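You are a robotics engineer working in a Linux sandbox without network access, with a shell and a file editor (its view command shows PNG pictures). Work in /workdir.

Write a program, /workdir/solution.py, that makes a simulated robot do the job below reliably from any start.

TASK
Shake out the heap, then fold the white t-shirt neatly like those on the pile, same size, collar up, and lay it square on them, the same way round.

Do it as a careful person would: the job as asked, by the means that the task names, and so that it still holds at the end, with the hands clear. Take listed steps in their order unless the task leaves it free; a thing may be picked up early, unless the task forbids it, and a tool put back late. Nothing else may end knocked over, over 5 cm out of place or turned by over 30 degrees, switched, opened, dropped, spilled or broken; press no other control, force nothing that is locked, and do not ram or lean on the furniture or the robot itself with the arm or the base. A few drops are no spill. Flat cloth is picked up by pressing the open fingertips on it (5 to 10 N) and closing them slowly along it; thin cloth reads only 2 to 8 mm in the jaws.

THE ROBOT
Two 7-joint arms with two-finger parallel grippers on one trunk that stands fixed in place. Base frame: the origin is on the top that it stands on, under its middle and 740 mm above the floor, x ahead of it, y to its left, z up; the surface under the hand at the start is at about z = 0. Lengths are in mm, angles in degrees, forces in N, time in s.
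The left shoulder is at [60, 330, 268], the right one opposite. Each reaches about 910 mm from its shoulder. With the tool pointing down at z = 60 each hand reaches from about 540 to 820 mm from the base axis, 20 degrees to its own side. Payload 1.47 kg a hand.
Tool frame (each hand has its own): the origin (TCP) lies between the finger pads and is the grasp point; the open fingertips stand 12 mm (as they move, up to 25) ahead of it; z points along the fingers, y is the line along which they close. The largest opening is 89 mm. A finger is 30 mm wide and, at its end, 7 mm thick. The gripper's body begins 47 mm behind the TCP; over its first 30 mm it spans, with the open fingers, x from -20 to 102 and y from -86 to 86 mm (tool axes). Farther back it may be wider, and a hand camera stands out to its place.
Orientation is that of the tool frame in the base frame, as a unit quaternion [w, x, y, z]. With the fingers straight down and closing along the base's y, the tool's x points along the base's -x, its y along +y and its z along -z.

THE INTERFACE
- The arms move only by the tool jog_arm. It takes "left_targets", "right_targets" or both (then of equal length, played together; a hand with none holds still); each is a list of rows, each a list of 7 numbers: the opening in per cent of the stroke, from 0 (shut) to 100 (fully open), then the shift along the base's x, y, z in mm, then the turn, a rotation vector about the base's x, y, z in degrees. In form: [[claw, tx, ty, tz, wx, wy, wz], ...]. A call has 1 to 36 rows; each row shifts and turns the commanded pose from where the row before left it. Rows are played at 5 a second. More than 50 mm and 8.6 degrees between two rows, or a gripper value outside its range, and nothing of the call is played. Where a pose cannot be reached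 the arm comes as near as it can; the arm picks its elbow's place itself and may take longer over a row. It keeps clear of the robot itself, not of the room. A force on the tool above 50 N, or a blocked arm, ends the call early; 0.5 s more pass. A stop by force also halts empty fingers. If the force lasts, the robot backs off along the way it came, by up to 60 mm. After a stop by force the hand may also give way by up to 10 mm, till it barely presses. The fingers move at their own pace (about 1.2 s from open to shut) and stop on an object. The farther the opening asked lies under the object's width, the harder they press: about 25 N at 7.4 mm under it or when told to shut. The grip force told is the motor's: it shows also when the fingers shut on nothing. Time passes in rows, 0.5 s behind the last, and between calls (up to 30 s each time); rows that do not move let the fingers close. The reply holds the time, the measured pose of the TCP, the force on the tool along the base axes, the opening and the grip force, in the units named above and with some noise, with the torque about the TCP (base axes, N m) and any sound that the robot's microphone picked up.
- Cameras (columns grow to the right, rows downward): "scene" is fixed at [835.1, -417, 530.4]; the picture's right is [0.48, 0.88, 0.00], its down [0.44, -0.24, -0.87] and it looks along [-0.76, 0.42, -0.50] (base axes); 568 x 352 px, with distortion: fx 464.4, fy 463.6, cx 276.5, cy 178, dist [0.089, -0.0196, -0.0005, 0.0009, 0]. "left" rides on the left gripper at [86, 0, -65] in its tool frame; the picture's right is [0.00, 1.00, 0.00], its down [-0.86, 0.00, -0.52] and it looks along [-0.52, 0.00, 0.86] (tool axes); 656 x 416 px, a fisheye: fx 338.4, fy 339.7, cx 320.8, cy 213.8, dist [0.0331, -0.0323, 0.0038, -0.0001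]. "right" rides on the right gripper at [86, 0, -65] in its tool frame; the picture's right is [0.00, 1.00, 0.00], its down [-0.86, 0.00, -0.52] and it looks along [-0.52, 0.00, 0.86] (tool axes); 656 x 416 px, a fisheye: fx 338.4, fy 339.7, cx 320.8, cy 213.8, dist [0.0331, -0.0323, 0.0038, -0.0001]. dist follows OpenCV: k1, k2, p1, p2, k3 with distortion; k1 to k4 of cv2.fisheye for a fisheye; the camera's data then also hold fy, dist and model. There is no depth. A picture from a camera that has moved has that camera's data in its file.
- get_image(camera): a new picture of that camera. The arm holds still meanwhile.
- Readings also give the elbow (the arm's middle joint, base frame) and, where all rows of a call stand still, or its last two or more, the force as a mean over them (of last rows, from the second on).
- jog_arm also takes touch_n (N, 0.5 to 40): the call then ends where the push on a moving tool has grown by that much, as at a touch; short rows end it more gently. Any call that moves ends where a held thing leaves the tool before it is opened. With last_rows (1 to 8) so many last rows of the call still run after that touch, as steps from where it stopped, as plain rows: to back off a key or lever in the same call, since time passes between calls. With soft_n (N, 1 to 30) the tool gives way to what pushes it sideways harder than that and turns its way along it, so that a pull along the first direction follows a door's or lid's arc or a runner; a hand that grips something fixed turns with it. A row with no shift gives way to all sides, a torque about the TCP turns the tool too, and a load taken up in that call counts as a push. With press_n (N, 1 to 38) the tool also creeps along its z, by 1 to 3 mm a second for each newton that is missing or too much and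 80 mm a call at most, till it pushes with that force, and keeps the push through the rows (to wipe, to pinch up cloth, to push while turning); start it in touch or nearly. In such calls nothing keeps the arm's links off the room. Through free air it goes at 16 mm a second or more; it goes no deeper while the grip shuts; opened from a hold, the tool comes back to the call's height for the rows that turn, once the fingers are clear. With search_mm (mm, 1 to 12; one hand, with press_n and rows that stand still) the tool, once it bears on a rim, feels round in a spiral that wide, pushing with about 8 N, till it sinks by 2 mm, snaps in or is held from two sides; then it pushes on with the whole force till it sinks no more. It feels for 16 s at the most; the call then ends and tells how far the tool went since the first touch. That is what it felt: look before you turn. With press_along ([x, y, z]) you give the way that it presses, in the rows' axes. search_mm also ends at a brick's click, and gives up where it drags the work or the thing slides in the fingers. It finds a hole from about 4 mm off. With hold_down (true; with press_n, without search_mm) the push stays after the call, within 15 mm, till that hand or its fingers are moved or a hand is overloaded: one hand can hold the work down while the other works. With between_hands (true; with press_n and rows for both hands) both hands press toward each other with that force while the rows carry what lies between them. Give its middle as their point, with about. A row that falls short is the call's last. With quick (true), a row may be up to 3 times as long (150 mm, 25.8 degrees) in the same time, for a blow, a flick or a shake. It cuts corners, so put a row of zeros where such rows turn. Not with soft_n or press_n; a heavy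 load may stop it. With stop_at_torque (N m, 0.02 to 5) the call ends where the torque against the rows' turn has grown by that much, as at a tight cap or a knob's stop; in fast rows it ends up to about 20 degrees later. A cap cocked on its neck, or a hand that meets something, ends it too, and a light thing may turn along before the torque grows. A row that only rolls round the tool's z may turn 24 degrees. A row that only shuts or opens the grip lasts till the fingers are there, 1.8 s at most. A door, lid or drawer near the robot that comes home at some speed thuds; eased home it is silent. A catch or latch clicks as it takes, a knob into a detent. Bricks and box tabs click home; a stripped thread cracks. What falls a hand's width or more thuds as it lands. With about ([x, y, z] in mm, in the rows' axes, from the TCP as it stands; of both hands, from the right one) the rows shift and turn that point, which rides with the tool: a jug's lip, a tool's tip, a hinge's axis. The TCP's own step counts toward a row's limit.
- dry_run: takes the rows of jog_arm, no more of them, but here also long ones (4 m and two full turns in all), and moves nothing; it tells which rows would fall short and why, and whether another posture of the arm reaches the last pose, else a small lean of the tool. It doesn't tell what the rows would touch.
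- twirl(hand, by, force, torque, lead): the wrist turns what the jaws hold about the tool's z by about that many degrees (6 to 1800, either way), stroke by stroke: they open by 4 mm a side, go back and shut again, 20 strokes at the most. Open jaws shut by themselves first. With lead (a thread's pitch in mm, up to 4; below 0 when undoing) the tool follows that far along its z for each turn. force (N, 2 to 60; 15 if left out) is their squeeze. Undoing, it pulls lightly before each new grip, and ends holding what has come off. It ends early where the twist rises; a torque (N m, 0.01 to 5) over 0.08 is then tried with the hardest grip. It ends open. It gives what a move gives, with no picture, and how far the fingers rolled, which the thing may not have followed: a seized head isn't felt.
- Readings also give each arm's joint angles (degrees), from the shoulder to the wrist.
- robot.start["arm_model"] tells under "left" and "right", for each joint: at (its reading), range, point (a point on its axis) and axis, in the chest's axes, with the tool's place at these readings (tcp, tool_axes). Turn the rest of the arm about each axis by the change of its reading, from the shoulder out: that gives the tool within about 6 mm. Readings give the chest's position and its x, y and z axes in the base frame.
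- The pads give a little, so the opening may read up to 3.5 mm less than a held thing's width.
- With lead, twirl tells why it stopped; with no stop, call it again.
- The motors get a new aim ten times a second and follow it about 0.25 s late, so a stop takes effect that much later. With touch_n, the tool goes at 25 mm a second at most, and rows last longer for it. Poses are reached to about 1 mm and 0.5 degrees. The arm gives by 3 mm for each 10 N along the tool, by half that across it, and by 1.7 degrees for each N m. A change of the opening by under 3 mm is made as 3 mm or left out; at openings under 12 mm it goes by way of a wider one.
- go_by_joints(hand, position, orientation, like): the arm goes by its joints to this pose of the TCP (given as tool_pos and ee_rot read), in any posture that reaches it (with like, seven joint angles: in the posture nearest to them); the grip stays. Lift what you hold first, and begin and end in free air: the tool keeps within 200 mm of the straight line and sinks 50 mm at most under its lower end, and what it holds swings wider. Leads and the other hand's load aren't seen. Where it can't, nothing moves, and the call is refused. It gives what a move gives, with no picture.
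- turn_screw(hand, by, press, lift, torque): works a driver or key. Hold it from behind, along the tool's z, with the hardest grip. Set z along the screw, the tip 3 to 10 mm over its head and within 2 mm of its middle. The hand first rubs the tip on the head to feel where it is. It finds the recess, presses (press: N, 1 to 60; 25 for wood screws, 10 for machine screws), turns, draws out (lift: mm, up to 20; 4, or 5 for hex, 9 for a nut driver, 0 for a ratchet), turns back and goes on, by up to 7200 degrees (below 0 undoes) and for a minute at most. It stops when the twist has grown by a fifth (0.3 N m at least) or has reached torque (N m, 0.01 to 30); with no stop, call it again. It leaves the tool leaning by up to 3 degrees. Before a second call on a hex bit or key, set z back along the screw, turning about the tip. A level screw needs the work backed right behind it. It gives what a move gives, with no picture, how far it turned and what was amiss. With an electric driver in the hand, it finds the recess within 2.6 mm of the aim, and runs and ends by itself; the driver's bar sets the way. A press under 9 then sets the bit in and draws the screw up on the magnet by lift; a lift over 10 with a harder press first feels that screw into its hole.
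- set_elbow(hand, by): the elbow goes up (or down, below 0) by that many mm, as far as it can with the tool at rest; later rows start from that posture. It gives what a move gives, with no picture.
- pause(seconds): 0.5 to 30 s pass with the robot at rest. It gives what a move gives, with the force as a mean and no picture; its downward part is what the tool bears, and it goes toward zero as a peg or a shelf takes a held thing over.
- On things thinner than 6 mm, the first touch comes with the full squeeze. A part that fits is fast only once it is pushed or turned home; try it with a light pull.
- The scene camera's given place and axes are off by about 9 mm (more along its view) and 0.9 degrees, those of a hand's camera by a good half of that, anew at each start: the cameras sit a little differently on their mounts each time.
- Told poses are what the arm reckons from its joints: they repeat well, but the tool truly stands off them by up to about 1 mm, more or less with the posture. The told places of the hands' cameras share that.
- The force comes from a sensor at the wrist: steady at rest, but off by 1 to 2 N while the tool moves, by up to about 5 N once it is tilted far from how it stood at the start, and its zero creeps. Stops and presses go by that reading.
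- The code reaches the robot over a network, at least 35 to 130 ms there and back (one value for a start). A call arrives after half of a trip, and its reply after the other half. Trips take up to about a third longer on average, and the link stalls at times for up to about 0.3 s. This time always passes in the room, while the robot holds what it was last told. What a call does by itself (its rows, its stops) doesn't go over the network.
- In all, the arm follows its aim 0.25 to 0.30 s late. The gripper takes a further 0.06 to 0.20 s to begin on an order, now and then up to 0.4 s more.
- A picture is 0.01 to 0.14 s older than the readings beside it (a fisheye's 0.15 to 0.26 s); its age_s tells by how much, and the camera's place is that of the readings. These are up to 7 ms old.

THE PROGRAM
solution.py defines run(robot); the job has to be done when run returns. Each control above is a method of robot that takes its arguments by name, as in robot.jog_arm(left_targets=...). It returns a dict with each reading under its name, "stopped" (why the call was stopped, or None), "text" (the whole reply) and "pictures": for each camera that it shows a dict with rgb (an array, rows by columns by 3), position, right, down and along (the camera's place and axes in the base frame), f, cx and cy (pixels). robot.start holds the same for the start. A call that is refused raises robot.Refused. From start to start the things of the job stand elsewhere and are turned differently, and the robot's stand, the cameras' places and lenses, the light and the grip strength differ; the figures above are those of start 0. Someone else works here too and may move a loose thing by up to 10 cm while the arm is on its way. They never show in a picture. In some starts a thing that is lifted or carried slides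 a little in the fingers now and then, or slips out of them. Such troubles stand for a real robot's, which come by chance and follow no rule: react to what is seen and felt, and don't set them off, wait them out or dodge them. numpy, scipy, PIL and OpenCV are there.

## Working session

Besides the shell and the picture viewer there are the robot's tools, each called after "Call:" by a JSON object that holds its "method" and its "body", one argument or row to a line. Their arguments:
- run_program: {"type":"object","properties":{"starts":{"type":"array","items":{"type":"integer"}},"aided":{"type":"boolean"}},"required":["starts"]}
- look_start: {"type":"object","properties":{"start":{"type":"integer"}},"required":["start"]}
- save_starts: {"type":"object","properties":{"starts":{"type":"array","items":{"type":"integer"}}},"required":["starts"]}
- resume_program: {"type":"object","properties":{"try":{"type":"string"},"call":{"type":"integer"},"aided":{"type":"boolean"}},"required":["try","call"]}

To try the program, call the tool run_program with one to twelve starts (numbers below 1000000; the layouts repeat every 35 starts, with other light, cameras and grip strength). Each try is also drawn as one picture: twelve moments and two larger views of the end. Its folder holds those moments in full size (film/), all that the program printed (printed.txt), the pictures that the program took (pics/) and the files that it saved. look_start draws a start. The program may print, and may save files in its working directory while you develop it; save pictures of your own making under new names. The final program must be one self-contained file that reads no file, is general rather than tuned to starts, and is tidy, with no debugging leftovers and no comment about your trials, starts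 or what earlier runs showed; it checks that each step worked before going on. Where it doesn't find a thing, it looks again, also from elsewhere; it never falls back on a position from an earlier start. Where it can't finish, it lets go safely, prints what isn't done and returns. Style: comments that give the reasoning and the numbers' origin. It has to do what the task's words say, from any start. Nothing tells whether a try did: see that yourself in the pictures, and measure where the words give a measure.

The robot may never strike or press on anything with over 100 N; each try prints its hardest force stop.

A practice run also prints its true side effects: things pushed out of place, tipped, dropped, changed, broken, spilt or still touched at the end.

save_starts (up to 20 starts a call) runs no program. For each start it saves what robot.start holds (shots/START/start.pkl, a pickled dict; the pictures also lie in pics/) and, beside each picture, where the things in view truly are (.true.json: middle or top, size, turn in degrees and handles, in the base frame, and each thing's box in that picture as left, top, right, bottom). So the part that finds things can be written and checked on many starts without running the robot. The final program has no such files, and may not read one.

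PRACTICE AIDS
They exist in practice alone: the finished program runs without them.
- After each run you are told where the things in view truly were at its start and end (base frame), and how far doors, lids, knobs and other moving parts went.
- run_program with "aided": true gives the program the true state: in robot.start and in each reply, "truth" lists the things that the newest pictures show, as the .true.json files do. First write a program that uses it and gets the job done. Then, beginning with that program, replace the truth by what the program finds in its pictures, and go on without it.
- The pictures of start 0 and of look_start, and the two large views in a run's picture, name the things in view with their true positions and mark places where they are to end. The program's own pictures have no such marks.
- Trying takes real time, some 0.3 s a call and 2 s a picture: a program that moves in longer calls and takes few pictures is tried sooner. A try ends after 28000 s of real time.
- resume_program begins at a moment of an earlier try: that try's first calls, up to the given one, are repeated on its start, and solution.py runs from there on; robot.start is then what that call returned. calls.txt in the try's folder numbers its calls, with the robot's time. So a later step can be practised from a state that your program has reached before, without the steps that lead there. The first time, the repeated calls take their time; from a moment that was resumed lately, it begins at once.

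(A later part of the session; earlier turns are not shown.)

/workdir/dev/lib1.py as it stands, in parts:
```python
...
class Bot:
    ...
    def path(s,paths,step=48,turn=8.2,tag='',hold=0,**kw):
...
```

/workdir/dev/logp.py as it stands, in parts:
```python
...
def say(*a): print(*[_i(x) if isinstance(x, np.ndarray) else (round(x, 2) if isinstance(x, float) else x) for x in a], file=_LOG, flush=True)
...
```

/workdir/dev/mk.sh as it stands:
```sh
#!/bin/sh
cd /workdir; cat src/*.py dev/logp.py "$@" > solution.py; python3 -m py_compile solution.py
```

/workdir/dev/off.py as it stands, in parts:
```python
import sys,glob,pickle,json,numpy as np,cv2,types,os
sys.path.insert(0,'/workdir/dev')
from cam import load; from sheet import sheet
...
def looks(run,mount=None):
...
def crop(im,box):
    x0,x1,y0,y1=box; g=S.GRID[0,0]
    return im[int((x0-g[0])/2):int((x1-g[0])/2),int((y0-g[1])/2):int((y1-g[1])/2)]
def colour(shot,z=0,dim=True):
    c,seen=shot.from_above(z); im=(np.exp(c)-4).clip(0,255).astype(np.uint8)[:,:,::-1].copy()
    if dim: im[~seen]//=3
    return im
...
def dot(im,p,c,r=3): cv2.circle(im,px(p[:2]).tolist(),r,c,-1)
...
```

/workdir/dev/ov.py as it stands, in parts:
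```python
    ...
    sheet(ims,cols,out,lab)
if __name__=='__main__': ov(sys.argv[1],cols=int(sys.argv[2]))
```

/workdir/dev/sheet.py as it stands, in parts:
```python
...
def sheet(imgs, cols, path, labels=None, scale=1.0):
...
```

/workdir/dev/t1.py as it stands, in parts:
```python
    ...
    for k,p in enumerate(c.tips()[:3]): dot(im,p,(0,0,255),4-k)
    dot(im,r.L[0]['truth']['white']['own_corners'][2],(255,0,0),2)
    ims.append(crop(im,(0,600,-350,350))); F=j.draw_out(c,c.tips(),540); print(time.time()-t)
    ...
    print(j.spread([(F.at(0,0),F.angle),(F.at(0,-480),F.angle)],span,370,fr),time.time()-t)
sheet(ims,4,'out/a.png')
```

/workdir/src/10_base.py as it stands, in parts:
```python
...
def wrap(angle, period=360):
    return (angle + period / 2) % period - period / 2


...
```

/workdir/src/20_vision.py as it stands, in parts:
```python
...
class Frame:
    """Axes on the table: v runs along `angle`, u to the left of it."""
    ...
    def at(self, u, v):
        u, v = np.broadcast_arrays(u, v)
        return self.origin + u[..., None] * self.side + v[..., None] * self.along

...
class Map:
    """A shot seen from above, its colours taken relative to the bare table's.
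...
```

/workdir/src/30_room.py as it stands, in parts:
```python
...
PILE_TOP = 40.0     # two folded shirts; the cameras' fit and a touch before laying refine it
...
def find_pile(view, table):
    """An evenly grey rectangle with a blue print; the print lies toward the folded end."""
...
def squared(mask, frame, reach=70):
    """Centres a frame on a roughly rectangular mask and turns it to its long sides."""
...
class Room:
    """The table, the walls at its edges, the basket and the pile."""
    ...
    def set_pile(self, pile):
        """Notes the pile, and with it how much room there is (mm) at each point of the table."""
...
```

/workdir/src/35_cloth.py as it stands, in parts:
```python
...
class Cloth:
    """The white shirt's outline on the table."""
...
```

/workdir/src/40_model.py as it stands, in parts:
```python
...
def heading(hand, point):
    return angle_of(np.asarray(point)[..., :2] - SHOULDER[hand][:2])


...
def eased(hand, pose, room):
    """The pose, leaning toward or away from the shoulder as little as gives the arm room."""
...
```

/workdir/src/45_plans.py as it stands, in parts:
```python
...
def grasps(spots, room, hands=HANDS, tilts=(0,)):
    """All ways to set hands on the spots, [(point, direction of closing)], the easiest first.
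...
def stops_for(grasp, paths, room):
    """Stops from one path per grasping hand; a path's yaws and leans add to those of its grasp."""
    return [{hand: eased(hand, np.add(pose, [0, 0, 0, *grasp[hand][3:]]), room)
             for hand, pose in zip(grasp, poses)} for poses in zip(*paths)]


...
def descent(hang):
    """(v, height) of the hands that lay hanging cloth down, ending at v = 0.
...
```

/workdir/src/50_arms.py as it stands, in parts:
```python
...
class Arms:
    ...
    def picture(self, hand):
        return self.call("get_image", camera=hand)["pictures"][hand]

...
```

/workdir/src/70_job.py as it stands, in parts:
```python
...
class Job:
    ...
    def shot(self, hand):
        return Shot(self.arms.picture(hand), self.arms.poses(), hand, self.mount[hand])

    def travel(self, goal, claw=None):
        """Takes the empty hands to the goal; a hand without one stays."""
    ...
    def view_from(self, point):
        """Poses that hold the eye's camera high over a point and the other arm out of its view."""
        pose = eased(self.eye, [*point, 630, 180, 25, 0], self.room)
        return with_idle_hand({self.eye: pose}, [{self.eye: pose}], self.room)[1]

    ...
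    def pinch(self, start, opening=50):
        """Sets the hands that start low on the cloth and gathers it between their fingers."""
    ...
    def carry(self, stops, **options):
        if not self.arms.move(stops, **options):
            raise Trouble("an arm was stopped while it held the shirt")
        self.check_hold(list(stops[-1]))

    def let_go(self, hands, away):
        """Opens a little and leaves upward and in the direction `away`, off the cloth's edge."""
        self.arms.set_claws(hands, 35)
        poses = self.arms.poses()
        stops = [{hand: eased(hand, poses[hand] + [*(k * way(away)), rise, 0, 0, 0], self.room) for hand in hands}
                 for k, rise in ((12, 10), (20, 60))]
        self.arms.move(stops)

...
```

```bash
cd /workdir; cat > dev/row.py <<'E'
import sys; sys.path.insert(0,'/workdir/dev')
from off import *
def tile(l,box,z=6,marks=True):
    im=colour(l['shot'],z,False); g=np.median(crop(im,(200,550,-300,300))); im=np.clip(im*(0+min(1.6,215/np.percentile(crop(im,box),98))),0,255).astype(np.uint8)
    W=l['truth'].get('white')
    if W and marks:
        for c,col in zip(W['own_corners']+[W['neck']],[(0,0,255)]*2+[(255,0,0)]*2+[(0,200,0)]): dot(im,np.array(c),col,3)
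    return crop(im,box)
def rows(runs,first=7,last=99,box=(20,700,-340,400),scale=0.5,cols=None,out='out/a.png',n0=0):
    R=[[l for l in looks(r) if 'shot' in l and l['poses'][l['cam']][2]>550 and l['n']>n0][first:last] for r in runs]
    n=cols or max(map(len,R)); ims=[];lab=[]
    for r,L in zip(runs,R):
        for l in L: ims.append(cv2.resize(tile(l,box),None,fx=scale,fy=scale,interpolation=cv2.INTER_AREA)); lab.append(f"{r.split('start')[-1]}:{l['n']}")
        while len(ims)%n: ims.append(np.zeros_like(ims[0])); lab.append('')
    for i,t in zip(ims,lab): cv2.putText(i,t,(2,12),0,0.45,(0,255,255),1)
    sheet(ims,n,out)
if __name__=='__main__':
    k=sys.argv[1]; ss=sys.argv[2].split(','); kw=eval('dict('+(sys.argv[3] if len(sys.argv)>3 else '')+')')
    rows([f'runs/{k}_start{s}' for s in ss],**{'first':4,**kw})
E
python3 dev/row.py 011 0,11,33,35,10,1,2,4,22,7,6 "scale=0.47"; grep -h "^calib\|^pile" runs/011_*/log.txt
```

```text
calib 4 4 [5.3, 5.1, 3.2, 0.5, -0.4, -0.0, -2.9] 1.07
pile [-2,1] -1.01 201.0 223.0 ink [6,-33] walls [(-180, 134), (-140, 360)]
calib 5 4 [-6.3, 0.3, -6.1, 0.3, -0.3, 0.5, -3.7] 1.72
pile [-2,-1] -0.34 201.0 223.0 ink [4,-34] walls [(-180, 181), (-139, 337)]
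calib 4 4 [5.1, 2.0, 0.8, -0.1, -0.6, -0.2, -4.3] 1.15
pile [-5,-1] -0.66 199.0 223.0 ink [1,-33] walls [(126, 384), (180, 181)]
calib 4 4 [-0.1, -1.1, 2.3, 0.5, -0.1, 0.5, -6.4] 1.0
pile [-5,-1] -0.18 200.0 223.0 ink [2,-34] walls [(-180, 184), (-142, 309)]
calib 5 4 [0.1, -6.0, -4.0, -0.1, -0.1, 0.1, -3.2] 1.87
pile [-1,0] -0.64 201.0 225.0 ink [7,-34] walls [(180, 133)]
calib 4 4 [0.5, -0.3, -5.6, 0.4, -0.0, -0.4, -5.1] 1.12
pile [-3,-5] -1.08 200.0 223.0 ink [5,-38] walls [(-180, 180)]
calib 4 4 [2.2, -4.9, -2.5, 0.1, -0.3, -0.0, -5.2] 0.98
pile [-4,2] 0.14 201.0 221.0 ink [3,-33] walls [(-180, 200)]
calib 5 4 [1.0, -5.5, -3.9, -0.3, -0.1, 0.6, -5.6] 1.19
pile [-5,-1] -1.24 201.0 222.0 ink [4,-35] walls [(179, 129)]
calib 4 4 [2.6, -4.3, -4.8, 0.3, 0.1, -0.0, -5.0] 0.95
pile [-4,1] -1.03 201.0 222.0 ink [5,-34] walls [(180, 128), (-138, 374)]
calib 4 4 [-0.4, 4.1, -0.5, 0.0, 0.1, -0.0, -1.3] 0.82
pile [1,-1] -0.8 202.0 224.0 ink [9,-35] walls [(-180, 200), (-142, 341)]
calib 4 4 [-0.2, 1.3, 3.5, -0.1, -0.3, -0.3, -4.8] 0.71
pile [-3,5] 0.52 201.0 223.0 ink [5,-32] walls [(178, 191), (-45, 533), (24, 851)]
calib 4 4 [-2.5, 0.9, -7.7, 0.4, -0.4, -0.3, -12.1] 1.55
pile [-8,2] -1.04 199.0 221.0 ink [0,-32] walls [(90, 528), (179, 175)]
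```

View /workdir/out/a.png

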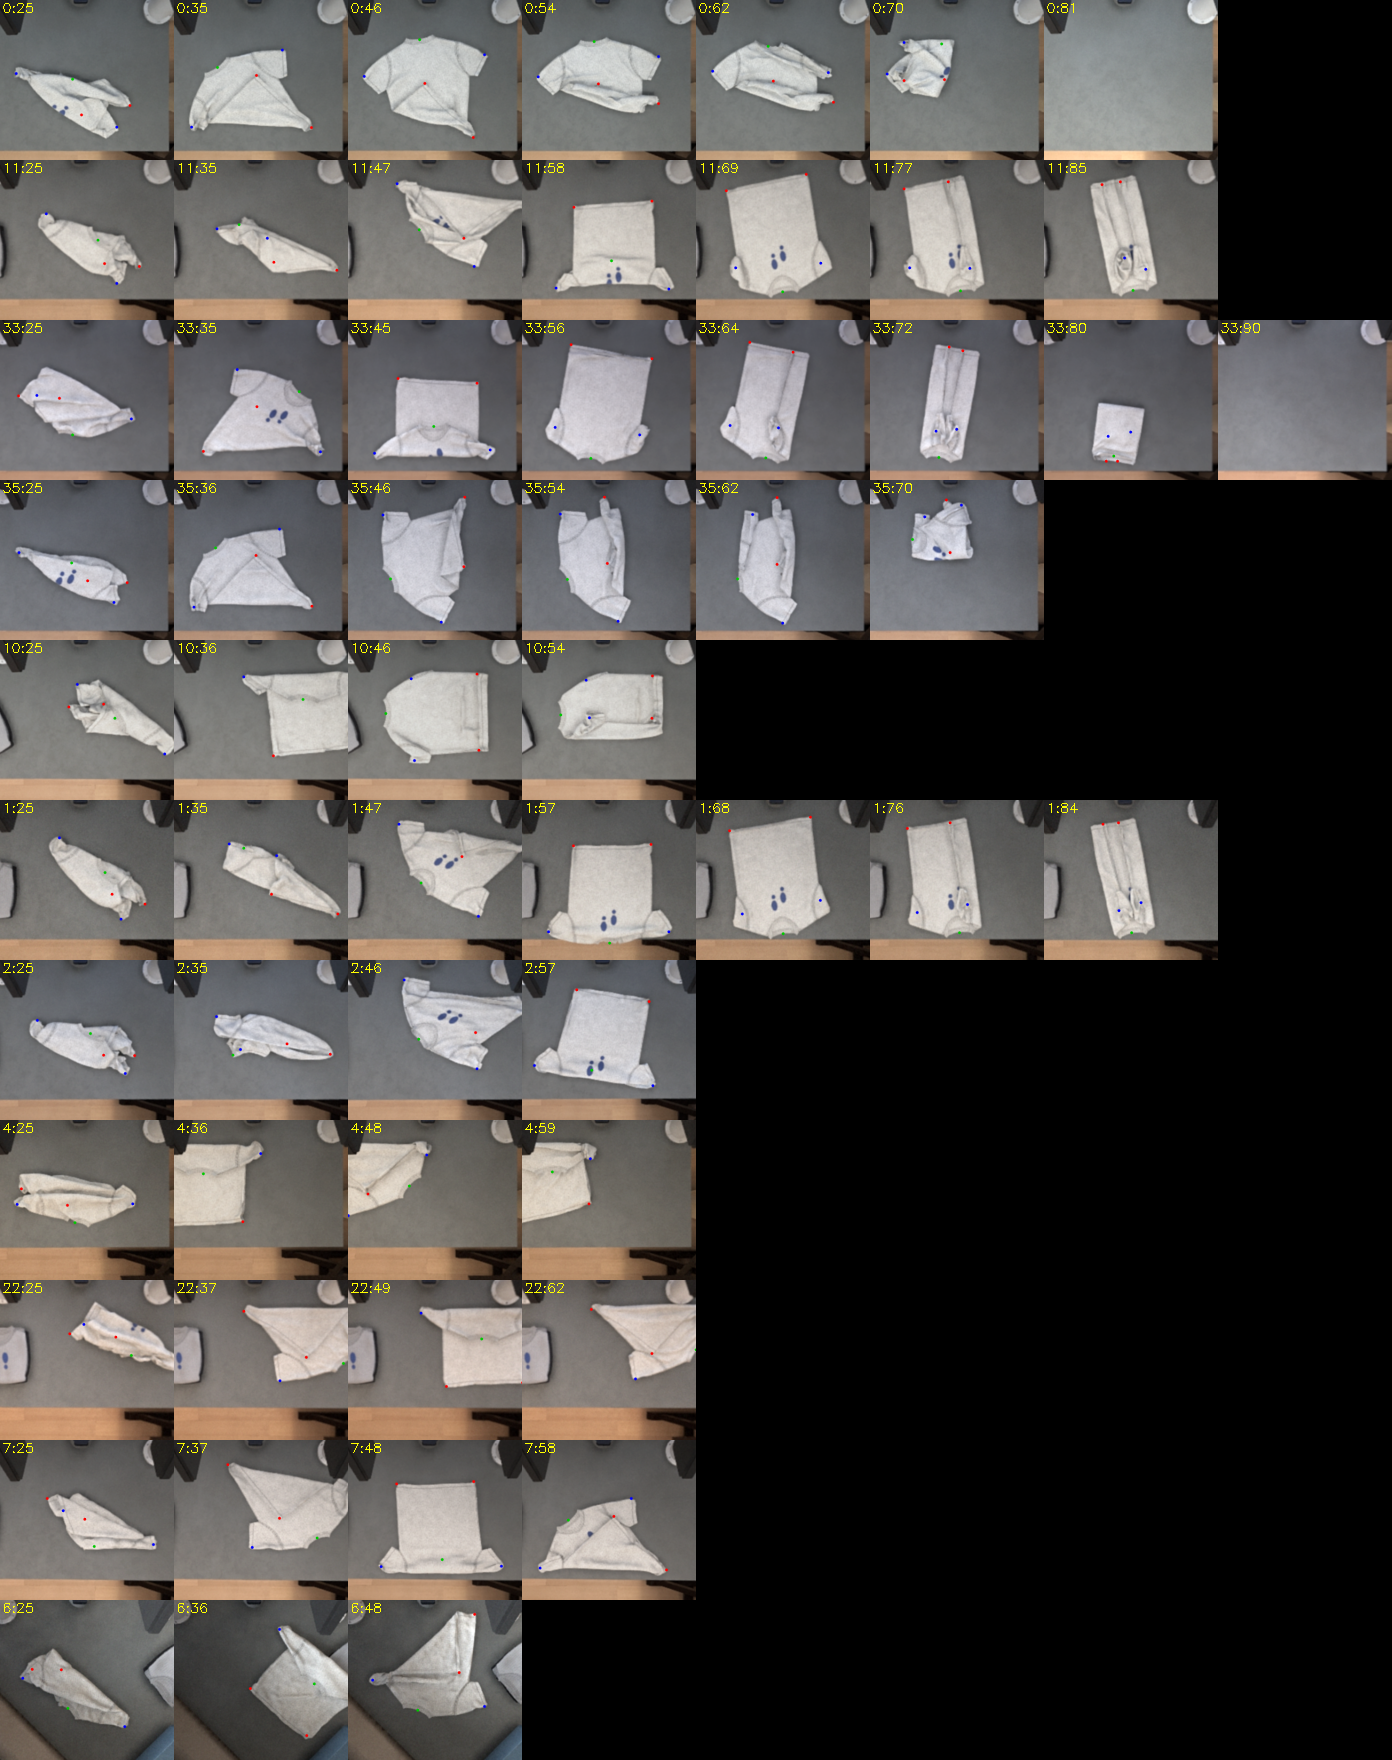

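```bash
cd /workdir && for s in 0 11 33 35 10 1 2 4 22 7 6; do echo "== $s"; grep "^span\|^strip\|^no \|^hem\|^packet\|^flap\|^spread\|^draw" runs/011_start$s/log.txt | cut -c1-130 | sed 's/np.float64//g' | grep -v "^spread\|^draw"; done; for s in 2 4 7 6 19; do echo "== $s"; tail -n 4 runs/011_start$s/log.txt | cut -c1-260; done
```

```text
== 0
strip 507.46
span 482.5 area 118916.0 [(274, 159, (0.72)), (7, 176, (0.59)), (177, 190, (0.58)), (68, 164, np.flo
hem [403,193] 255.29 179.67 0.77
flap 1 [148,320,166,-13]
flap -1 [119,320,146,-1]
strip [333,-6] 253.83 221.0 417.0
packet [305,-117] 264.47 232.0 232.0
== 11
strip 476.21
strip 542.06
span 564.99 area 99328.0 [(246, 139, (0.67)), (351, 174, (0.61)), (153, 174, (0.6)), (137, 164, np.f
span 480.0 area 130368.0 [(3, 172, (0.96)), (272, 175, (0.91)), (91, 172, (0.9)), (181, 174, np.floa
hem [110,-44] 11.09 177.84 0.97
flap 1 [197,400,176,20]
flap -1 [211,343,153,22]
strip [339,0] 11.25 205.0 478.0
no half plan
== 33
strip 501.67
span 477.1 area 122916.0 [(184, 213, (0.66)), (77, 170, (0.63)), (348, 176, (0.58)), (276, 143, np.f
span 469.4 area 123936.0 [(357, 177, (0.98)), (269, 161, (0.94)), (88, 165, (0.9)), (179, 178, np.fl
hem [154,39] 349.55 176.46 0.98
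flap 1 [202,320,166,19]
flap -1 [195,355,151,8]
strip [372,-5] 350.67 192.0 472.0
packet [502,-29] 350.89 194.0 240.0
== 35
strip 490.65
span 481.6 area 118640.0 [(280, 155, (0.73)), (180, 204, (0.63)), (10, 162, (0.6)), (71, 165, np.flo
hem [155,-29] 1.01 167.91 0.81
flap 1 [146,320,169,-11]
flap -1 [105,320,141,15]
strip [367,-40] -1.34 231.0 428.0
packet [256,-39] 179.47 236.0 204.0
no transfer
== 10
strip 490.57
span 498.8 area 127244.0 [(185, 171, (0.96)), (95, 171, (0.92)), (274, 167, (0.89)), (3, 174, np.flo
hem [325,254] 270.93 170.9 0.97
flap 1 [198,320,156,22]
flap -1 [131,320,146,15]
no flap plan
== 1
strip 478.28
strip 554.64
span 563.32 area 121096.0 [(249, 158, (0.72)), (157, 173, (0.59)), (348, 167, (0.5)), (107, 163, np.
span 492.0 area 160972.0 [(0, 174, (0.95)), (272, 148, (0.7)), (86, 157, (0.68)), (186, 179, np.floa
hem [120,-31] 9.01 176.97 0.97
flap 1 [182,380,171,18]
flap -1 [196,380,148,15]
strip [350,-2] 11.44 193.0 480.0
no half plan
== 2
strip 459.85
strip 519.58
span 527.81 area 115536.0 [(252, 144, (0.65)), (155, 162, (0.62)), (352, 172, (0.51)), (107, 157, np
span 496.17 area 143536.0 [(350, 168, (0.93)), (260, 189, (0.9)), (76, 190, (0.8)), (171, 174, np.fl
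== 4
strip 518.31
span 510.0 area 114876.0 [(182, 172, (0.93)), (92, 137, (0.9)), (268, 170, (0.79)), (0, 174, np.floa
span 519.2 area 84040.0 [(104, 105, (0.76)), (197, 173, (0.61)), (5, 176, (0.49)), (237, 155, np.flo
span 464.8 area 95936.0 [(192, 165, (0.89)), (98, 123, (0.87)), (7, 165, (0.75)), (265, 151, np.floa
== 22
strip 482.01
span 505.4 area 115900.0 [(99, 152, (0.72)), (191, 171, (0.61)), (0, 201, (0.61)), (248, 153, np.flo
span 507.3 area 123920.0 [(182, 175, (0.97)), (93, 164, (0.91)), (270, 161, (0.91)), (0, 176, np.flo
span 524.7 area 103276.0 [(0, 170, (0.68)), (108, 146, (0.66)), (199, 175, (0.6)), (237, 166, np.flo
no final
== 7
strip 503.21
span 510.21 area 125572.0 [(90, 162, (0.71)), (181, 173, (0.6)), (350, 215, (0.6)), (238, 167, np.fl
span 516.9 area 146556.0 [(2, 171, (0.98)), (92, 190, (0.9)), (273, 192, (0.88)), (180, 175, np.floa
span 500.3 area 104124.0 [(277, 145, (0.7)), (178, 177, (0.64)), (12, 172, (0.58)), (50, 139, np.flo
== 6
strip 501.91
span 512.05 area 95188.0 [(138, 170, (0.95)), (49, 164, (0.86)), (314, 171, (0.8)), (230, 164, np.fl
span 430.39 area 118396.0 [(41, 169, (0.66)), (127, 133, (0.6)), (284, 168, (0.57)), (186, 161, np.f
== 2
span 496.17 area 143536.0 [(350, 168, np.float64(0.93)), (260, 189, np.float64(0.9)), (76, 190, np.float64(0.8)), (171, 174, np.float64(0.78))]
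spread [200,186] [154,-108] to [136,-20] 190.0 -1 room 61.44 gap 20.57
58 [713] t=144 travel<pinch L[238,221,223,173,-22,7] w44.7 F[0,0,0] e44 R[190,-83,248,172,6,1] w43.9 F[0,0,0] e378 stopped in row 12 (right hand): the arm was blocked (upper arm on something outside); the commanded pose is now the measured one
STOP Trouble('an arm was stopped on its way')
== 4
66 [1002] t=192 let_go<spread L[232,-222,30,97,0,0] w30.4 F[0,0,1] e90 R[527,-174,30,277,1,-1] w31.6 F[0,0,1] e85 
67 [1007] t=193 let_go<spread L[236,-241,90,97,0,0] w30.4 F[0,0,0] e83 R[530,-194,91,277,1,-1] w31.6 F[-1,0,0] e66 
68 [1011] t=199 travel<look L[295,32,318,137,2,0] w88.7 F[0,0,0] e66 R[301,0,629,180,28,4] w88.4 F[0,0,0] e138  left hand out of reach, approached as far as the arm can: row 25 (row 25: the ar
STOP Trouble('an arm was stopped on its way')
== 7
66 [907] t=171 let_go<spread L[165,193,33,244,-9,12] w31.7 F[0,0,2] e9 R[108,-137,32,243,-3,-10] w31.7 F[0,0,0] e88 
67 [913] t=172 let_go<spread L[145,197,92,244,-12,16] w31.7 F[0,0,0] e19 R[89,-133,91,243,-2,-9] w31.7 F[0,0,0] e126 
68 [916] t=174 travel<look L[192,225,215,230,-18,19] w88.9 F[0,0,0] e16 R[133,-104,238,230,3,-6] w88.6 F[0,0,0] e143 stopped in row 6 (right hand): the arm was blocked (upper arm on something outside); the commanded pose is now the measured one
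STOP Trouble('an arm was stopped on its way')
== 6
   span 512.9 pull 2.15
55 [779] t=148 shake<spread L[571,429,426,157,0,0] w2.8 F[0,-2,0] e12 R[572,-85,428,204,49,25] w2.8 F[-1,2,0] e71 
56 [820] t=153 carry<spread L[198,426,69,156,-16,-12] w2.8 F[0,-2,2] e73 R[198,-82,66,204,0,0] w2.8 F[0,1,0] e108 stopped in row 20 (left hand): the force on the tool passed its limit at 50 N (the readings are from after the stop); the commanded pose is now th
STOP Trouble('an arm was stopped while it held the shirt')
== 19
16 [50] t=36 travel<pinch L[272,542,521,225,3,3] w88.8 F[0,0,0] e80 R[405,37,44,198,0,0] w44.4 F[-1,0,5] e11 
17 [68] t=38 pinch<draw_out L[272,542,521,225,3,3] w88.8 F[0,0,0] e80 R[405,38,42,198,1,0] w44.4 F[-1,-1,7] e11 
18 [94] t=41 pinch<draw_out L[272,542,521,225,3,3] w88.8 F[0,0,0] e80 R[405,37,29,198,0,0] w0.0 F[-1,-2,7] e10 
STOP Trouble('a hand holds nothing')
```

```bash
cd /workdir && sed -n '18,200p' runs/011_start33/log.txt | cut -c1-170 | grep -v " pic " | awk 'NR<=28 || NR>=62'
```

```text
draw [408,-58] to [440,220] 80.0
16 [47] t=36 travel<pinch L[405,-72,43,170,0,0] w43.9 F[0,0,0] e43 R[272,-543,519,135,4,-3] w88.8 F[0,0,0] e194 
17 [64] t=38 pinch<draw_out L[406,-73,28,170,0,0] w44.4 F[-1,0,6] e45 R[272,-543,520,135,4,-3] w88.8 F[0,0,0] e194 
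18 [83] t=40 pinch<draw_out L[407,-74,29,170,0,0] w3.6 F[0,-1,7] e44 R[272,-543,520,135,4,-3] w88.8 F[0,0,0] e194 
19 [130] t=45 carry<draw_out L[337,-358,596,170,24,-60] w3.6 F[0,0,0] e29 R[272,-543,519,135,4,-3] w88.8 F[0,0,0] e194 
20 [156] t=48 shake<draw_out L[336,-358,595,170,24,-60] w3.6 F[0,0,0] e33 R[272,-542,520,135,4,-3] w88.8 F[0,0,0] e193 
21 [201] t=53 carry<draw_out L[440,221,32,170,0,0] w3.6 F[-1,-1,3] e8 R[272,-542,519,135,4,-3] w88.8 F[0,0,0] e193 
22 [219] t=55 let_go<draw_out L[439,220,32,170,0,0] w31.2 F[0,0,0] e8 R[272,-542,520,135,4,-3] w88.8 F[0,0,0] e193 
23 [228] t=56 let_go<draw_out L[442,240,91,170,0,0] w31.6 F[0,0,0] e2 R[272,-542,520,135,4,-3] w88.8 F[0,0,0] e193 
24 [234] t=62 travel<look L[360,330,520,180,5,0] w88.8 F[0,0,0] e0 R[300,-1,631,180,28,4] w88.8 F[0,0,0] e1 
strip 501.67
spread [435,219] [341,-246] to [568,28] 0.0 1 room 84.24 gap 5.52
26 [245] t=69 travel<pinch L[434,219,42,161,0,0] w43.9 F[0,0,0] e6 R[341,-246,42,183,0,0] w44.9 F[0,0,0] e50 
27 [260] t=71 pinch<spread L[436,219,28,161,0,0] w44.9 F[-2,0,8] e8 R[342,-245,26,183,0,0] w45.1 F[-2,1,7] e32 
28 [335] t=76 pinch<spread L[436,217,29,161,0,0] w4.3 F[-1,-2,8] e8 R[343,-245,27,183,0,0] w3.6 F[0,2,5] e34 
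29 [364] t=80 carry<spread L[146,267,426,172,-36,27] w4.3 F[2,-2,-1] e69 R[146,-210,428,194,-12,-17] w3.6 F[0,2,0] e24 
   span 477.1 pull 1.85
30 [384] t=82 shake<spread L[147,267,426,172,-36,27] w4.3 F[2,-2,-1] e69 R[146,-210,428,194,-12,-16] w3.6 F[0,2,0] e29 
31 [417] t=86 carry<spread L[568,264,32,173,0,0] w4.0 F[-1,-1,2] e10 R[569,-207,30,194,0,0] w3.6 F[-1,0,1] e87 
32 [431] t=87 let_go<spread L[568,264,31,173,0,0] w31.2 F[0,0,0] e10 R[568,-207,30,194,0,0] w31.6 F[0,0,0] e88 
33 [439] t=88 let_go<spread L[588,264,91,173,0,0] w31.2 F[0,0,-1] e8 R[588,-207,91,194,0,0] w31.6 F[0,0,0] e77 
34 [442] t=92 travel<look L[359,330,520,180,5,0] w88.3 F[0,0,0] e2 R[300,0,630,180,28,4] w88.3 F[0,0,0] e4 
span 477.1 area 122916.0 [(184, 213, np.float64(0.66)), (77, 170, np.float64(0.63)), (348, 176, np.float64(0.58)), (276, 143, np.float64(0.58))]
spread [243,-52] [574,278] to [568,28] 0.0 -1 room 84.24 gap 6.29
36 [453] t=98 travel<pinch L[574,278,42,136,0,0] w44.4 F[0,0,0] e1 R[244,-52,41,286,0,0] w44.4 F[0,0,0] e15 
37 [470] t=100 pinch<spread L[576,278,29,136,0,0] w44.9 F[-2,0,7] e2 R[246,-50,25,285,0,0] w45.1 F[1,-1,7] e8 
38 [532] t=106 pinch<spread L[575,277,30,135,0,0] w4.8 F[-1,-2,7] e2 R[246,-49,27,286,1,0] w4.0 F[1,0,8] e5 
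39 [573] t=110 carry<spread L[146,262,426,180,-32,24] w4.8 F[1,-5,-1] e97 R[146,-207,427,330,-12,-17] w4.0 F[0,4,0] e166 
69 [976] t=189 let_go<turn_over L[150,-17,32,169,0,0] w31.6 F[0,0,0] e65 R[500,-38,37,169,0,0] w31.2 F[0,0,0] e238 
70 [983] t=190 let_go<turn_over L[154,2,92,170,0,0] w31.6 F[1,-1,0] e103 R[502,-20,95,169,0,0] w31.2 F[0,0,0] e227 
71 [987] t=196 travel<look L[359,329,520,180,5,0] w88.8 F[0,0,0] e5 R[300,0,630,180,28,4] w88.8 F[0,0,0] e16 
strip [372,-5] 350.67 192.0 472.0
73 [998] t=202 travel<pinch L[159,112,40,261,0,0] w44.4 F[0,9,-2] e83 R[134,-47,40,260,0,1] w43.9 F[-1,-10,2] e145 
74 [1008] t=204 pinch<turn_over L[160,110,26,261,0,-1] w44.9 F[1,12,7] e71 R[135,-47,28,260,0,1] w44.4 F[0,-10,3] e133 
75 [1018] t=206 pinch<turn_over L[161,109,28,261,0,-2] w4.3 F[1,9,8] e71 R[135,-47,29,260,0,2] w3.1 F[0,-11,5] e132 
76 [1046] t=210 carry<turn_over L[602,41,44,261,-1,0] w4.3 F[1,13,-2] e53 R[579,-119,46,260,1,0] w3.1 F[-2,-13,2] e211 
77 [1055] t=212 let_go<turn_over L[602,42,43,262,0,0] w31.2 F[1,14,-2] e53 R[579,-119,45,261,1,0] w31.2 F[-1,-14,2] e211 
78 [1061] t=213 let_go<turn_over L[622,38,103,261,0,0] w31.2 F[2,14,-3] e46 R[599,-122,105,261,0,0] w31.2 F[-1,-14,2] e198 
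79 [1065] t=217 travel<look L[356,320,524,179,7,0] w88.3 F[0,-1,0] e17 R[296,7,631,180,26,4] w88.8 F[0,0,0] e6 
packet [502,-29] 350.89 194.0 240.0
81 [1071] t=222 travel<pinch L[361,330,520,180,5,0] w88.3 F[0,-1,0] e12 R[402,-12,54,171,0,0] w52.8 F[0,0,0] e125 
82 [1081] t=224 pinch<transfer L[361,330,520,180,5,0] w88.3 F[0,-1,0] e12 R[402,-12,36,171,0,0] w53.2 F[0,0,2] e130 
83 [1098] t=226 pinch<transfer L[361,330,520,180,5,0] w88.3 F[0,-1,0] e12 R[402,-10,32,171,0,0] w4.0 F[0,1,6] e131 
84 [1129] t=233 carry<transfer L[361,330,520,180,5,0] w88.3 F[0,-1,-1] e12 R[302,-586,332,191,0,0] w4.0 F[0,0,-1] e344 
86 [1148] t=236 carry<transfer L[361,330,520,180,5,0] w88.3 F[0,-1,-1] e12 R[578,-528,77,192,0,0] w4.0 F[-2,0,3] e276 
87 [1160] t=239 let_go<transfer L[361,330,520,180,5,0] w88.3 F[0,-1,-1] e12 R[578,-528,77,192,0,0] w30.8 F[0,-1,1] e275 
88 [1167] t=241 let_go<transfer L[361,330,520,180,5,0] w88.3 F[0,-1,-1] e12 R[598,-523,136,192,0,0] w30.8 F[0,0,0] e256 
89 [1170] t=246 travel<transfer L[361,330,520,180,5,0] w88.3 F[0,-1,-1] e12 R[300,0,630,180,28,4] w88.8 F[0,0,0] e11 
```

View /workdir/runs/011_start33/film.png

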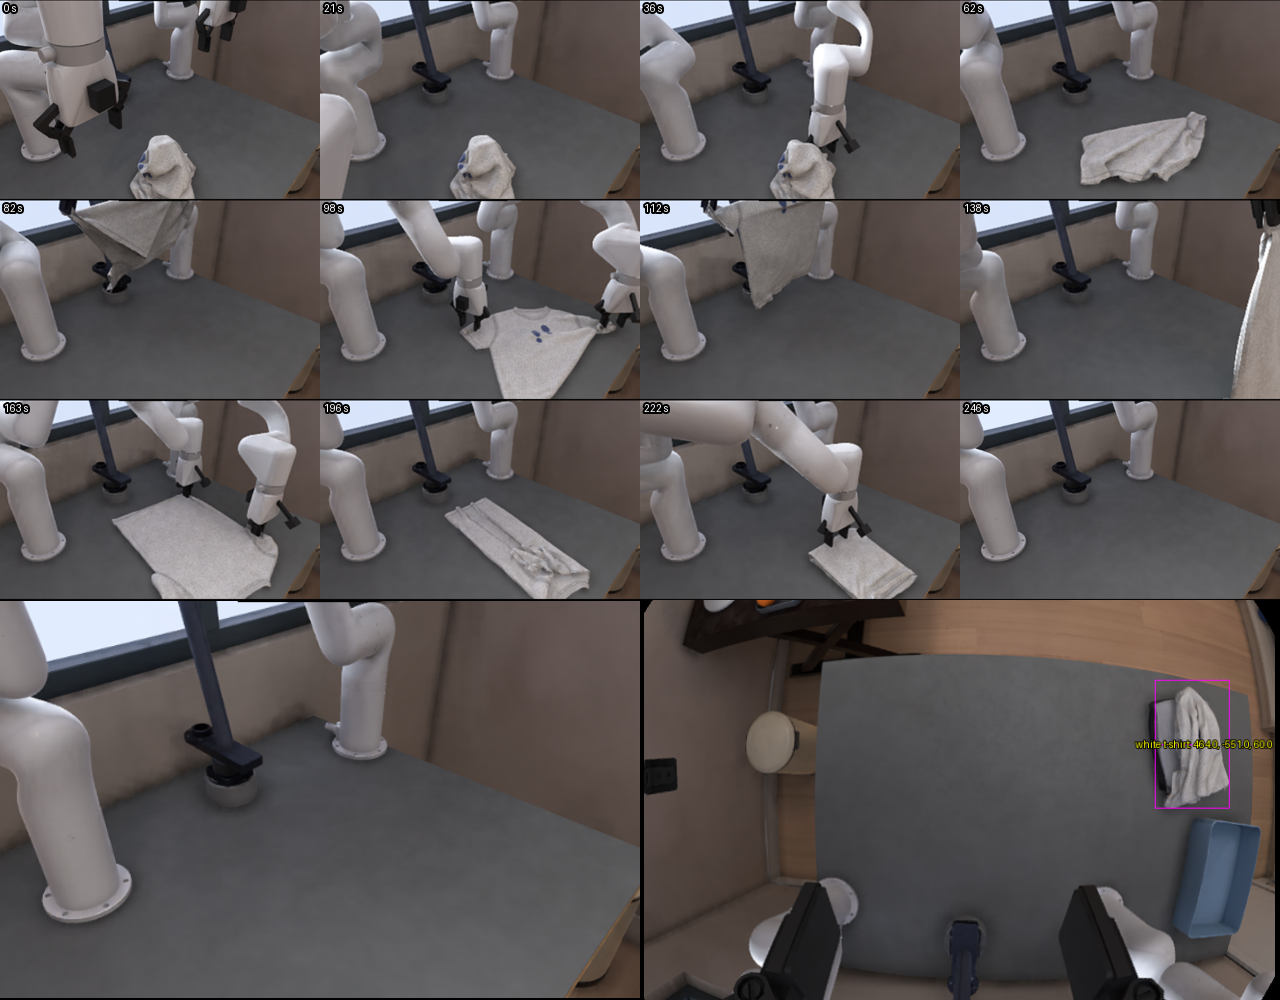

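```bash
cd /workdir
cat > dev/res.py <<'E'
def resumed(robot,eye,mount):
    j=Job(robot); j.eye=eye; j.mount[eye]=np.array(mount,float); shot=j.shot(eye); j.room=Room([shot])
    j.room.set_pile(find_pile(Map(shot,PILE_TOP,j.room.table),j.room.table)); j.view_poses=j.view_from([300,0])
    return j,Cloth(Map(shot,6,j.room.table),j.room)
def guarded(f):
    def run(robot):
        try: f(robot)
        except (Trouble,GiveUp) as e: say('STOP',repr(e)); print('STOP',repr(e))
        except Exception:
            import traceback; say(traceback.format_exc()); print('CRASH')
    return run
def over_pile(j):
    P=j.room.pile; p=eased(j.eye,[*(P.frame.origin-[40,0]),380,180,20,0],j.room); j.travel({j.eye:p},{j.eye:100}); return j.shot(j.eye)
E
cat > dev/e13.py <<'E'
@guarded
def run(robot):
    j,cloth=resumed(robot,'right',[2.2,-4.9,-2.5,0.1,-0.3,0.0]); hand='right'
    F,w,l=squared(cloth.mask,Frame(cloth.middle,351)); K=Frame(F.at(0,-l/2),F.angle)
    P=j.room.pile; ins=14; L=Frame(P.frame.at(0,-l/2+ins),P.frame.angle+180)
    grasp=[g for g in grasps([(K.at(0,ins),K.angle)],j.room,[hand])][0]
    pose=grasp[hand]; pose[2]+=4; mid=heading(hand,L.origin)+180
    turn=mid+wrap(pose[3]+L.angle-K.angle-mid)-pose[3]
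    down=[(v,z+PILE_TOP+5) for v,z in descent(l-10)]
    st=[(K.at(0,0.25*l),0,130),(K.at(0,0.6*l),0,l+60),(K.at(0,0.6*l),0,down[0][1]),(L.at(0,down[0][0]),1,down[0][1])]+[(L.at(0,v),1,z) for v,z in down[1:]]
    stops=stops_for(grasp,[[[*p,z,s*turn,0,0] for p,s,z in st]],j.room)
    j.pinch({**grasp,'left':np.array([330,260,260,250,10,-35.])},70); j.shot('left')
    j.carry(stops[:1],step=30); j.shot('left'); j.carry(stops[1:3],step=30); j.shot('left'); j.arms.picture('scene')
    j.carry(stops[3:4],step=35); j.travel({'left':np.array([450,-100,300,225,10,-35.])}); j.shot('left')
    j.carry(stops[4:6],step=30); j.shot('left'); j.carry(stops[6:],step=30); j.shot('left'); j.let_go([hand],L.angle)
    over_pile(j)
E
dev/mk.sh dev/res.py dev/e13.py
```

```text
(no output)
```

Call:
{"method": "resume_program", "body": {
  "try": "011_start33",
  "call": 80,
  "aided": true
}}

```text
start 33: the program ran to its end; ended at 217 s after 1 calls; force stops 0; side effects: none; picture: runs/012_start33/film.png
truly, at the start (base frame, mm): white t-shirt middle [418.0, -172.0, 37.0], its own corners (two of the hem, then the upper outer ends) [[498.0, -176.0, 1.0], [418.0, -195.0, 1.0], [400.0, -71.0, 1.0], [476.0, -243.0, 3.0]], the middle of its top edge [334.0, -112.0, 2.0], 16% lying open; folded grey t-shirt middle [477.0, -551.0, 31.0], turned 103.0 degrees; folded black t-shirt middle [475.0, -550.0, 10.0], turned 100.0 degrees
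truly, at the end (base frame, mm): white t-shirt middle [490.0, -25.0, 13.0], its own corners (two of the hem, then the upper outer ends) [[620.0, -77.0, 6.0], [619.0, -29.0, 2.0], [497.0, 28.0, 14.0], [514.0, -67.0, 14.0]], the middle of its top edge [598.0, -45.0, 2.0], 26% lying open
STOP Trouble('no clear way for the arms')
```

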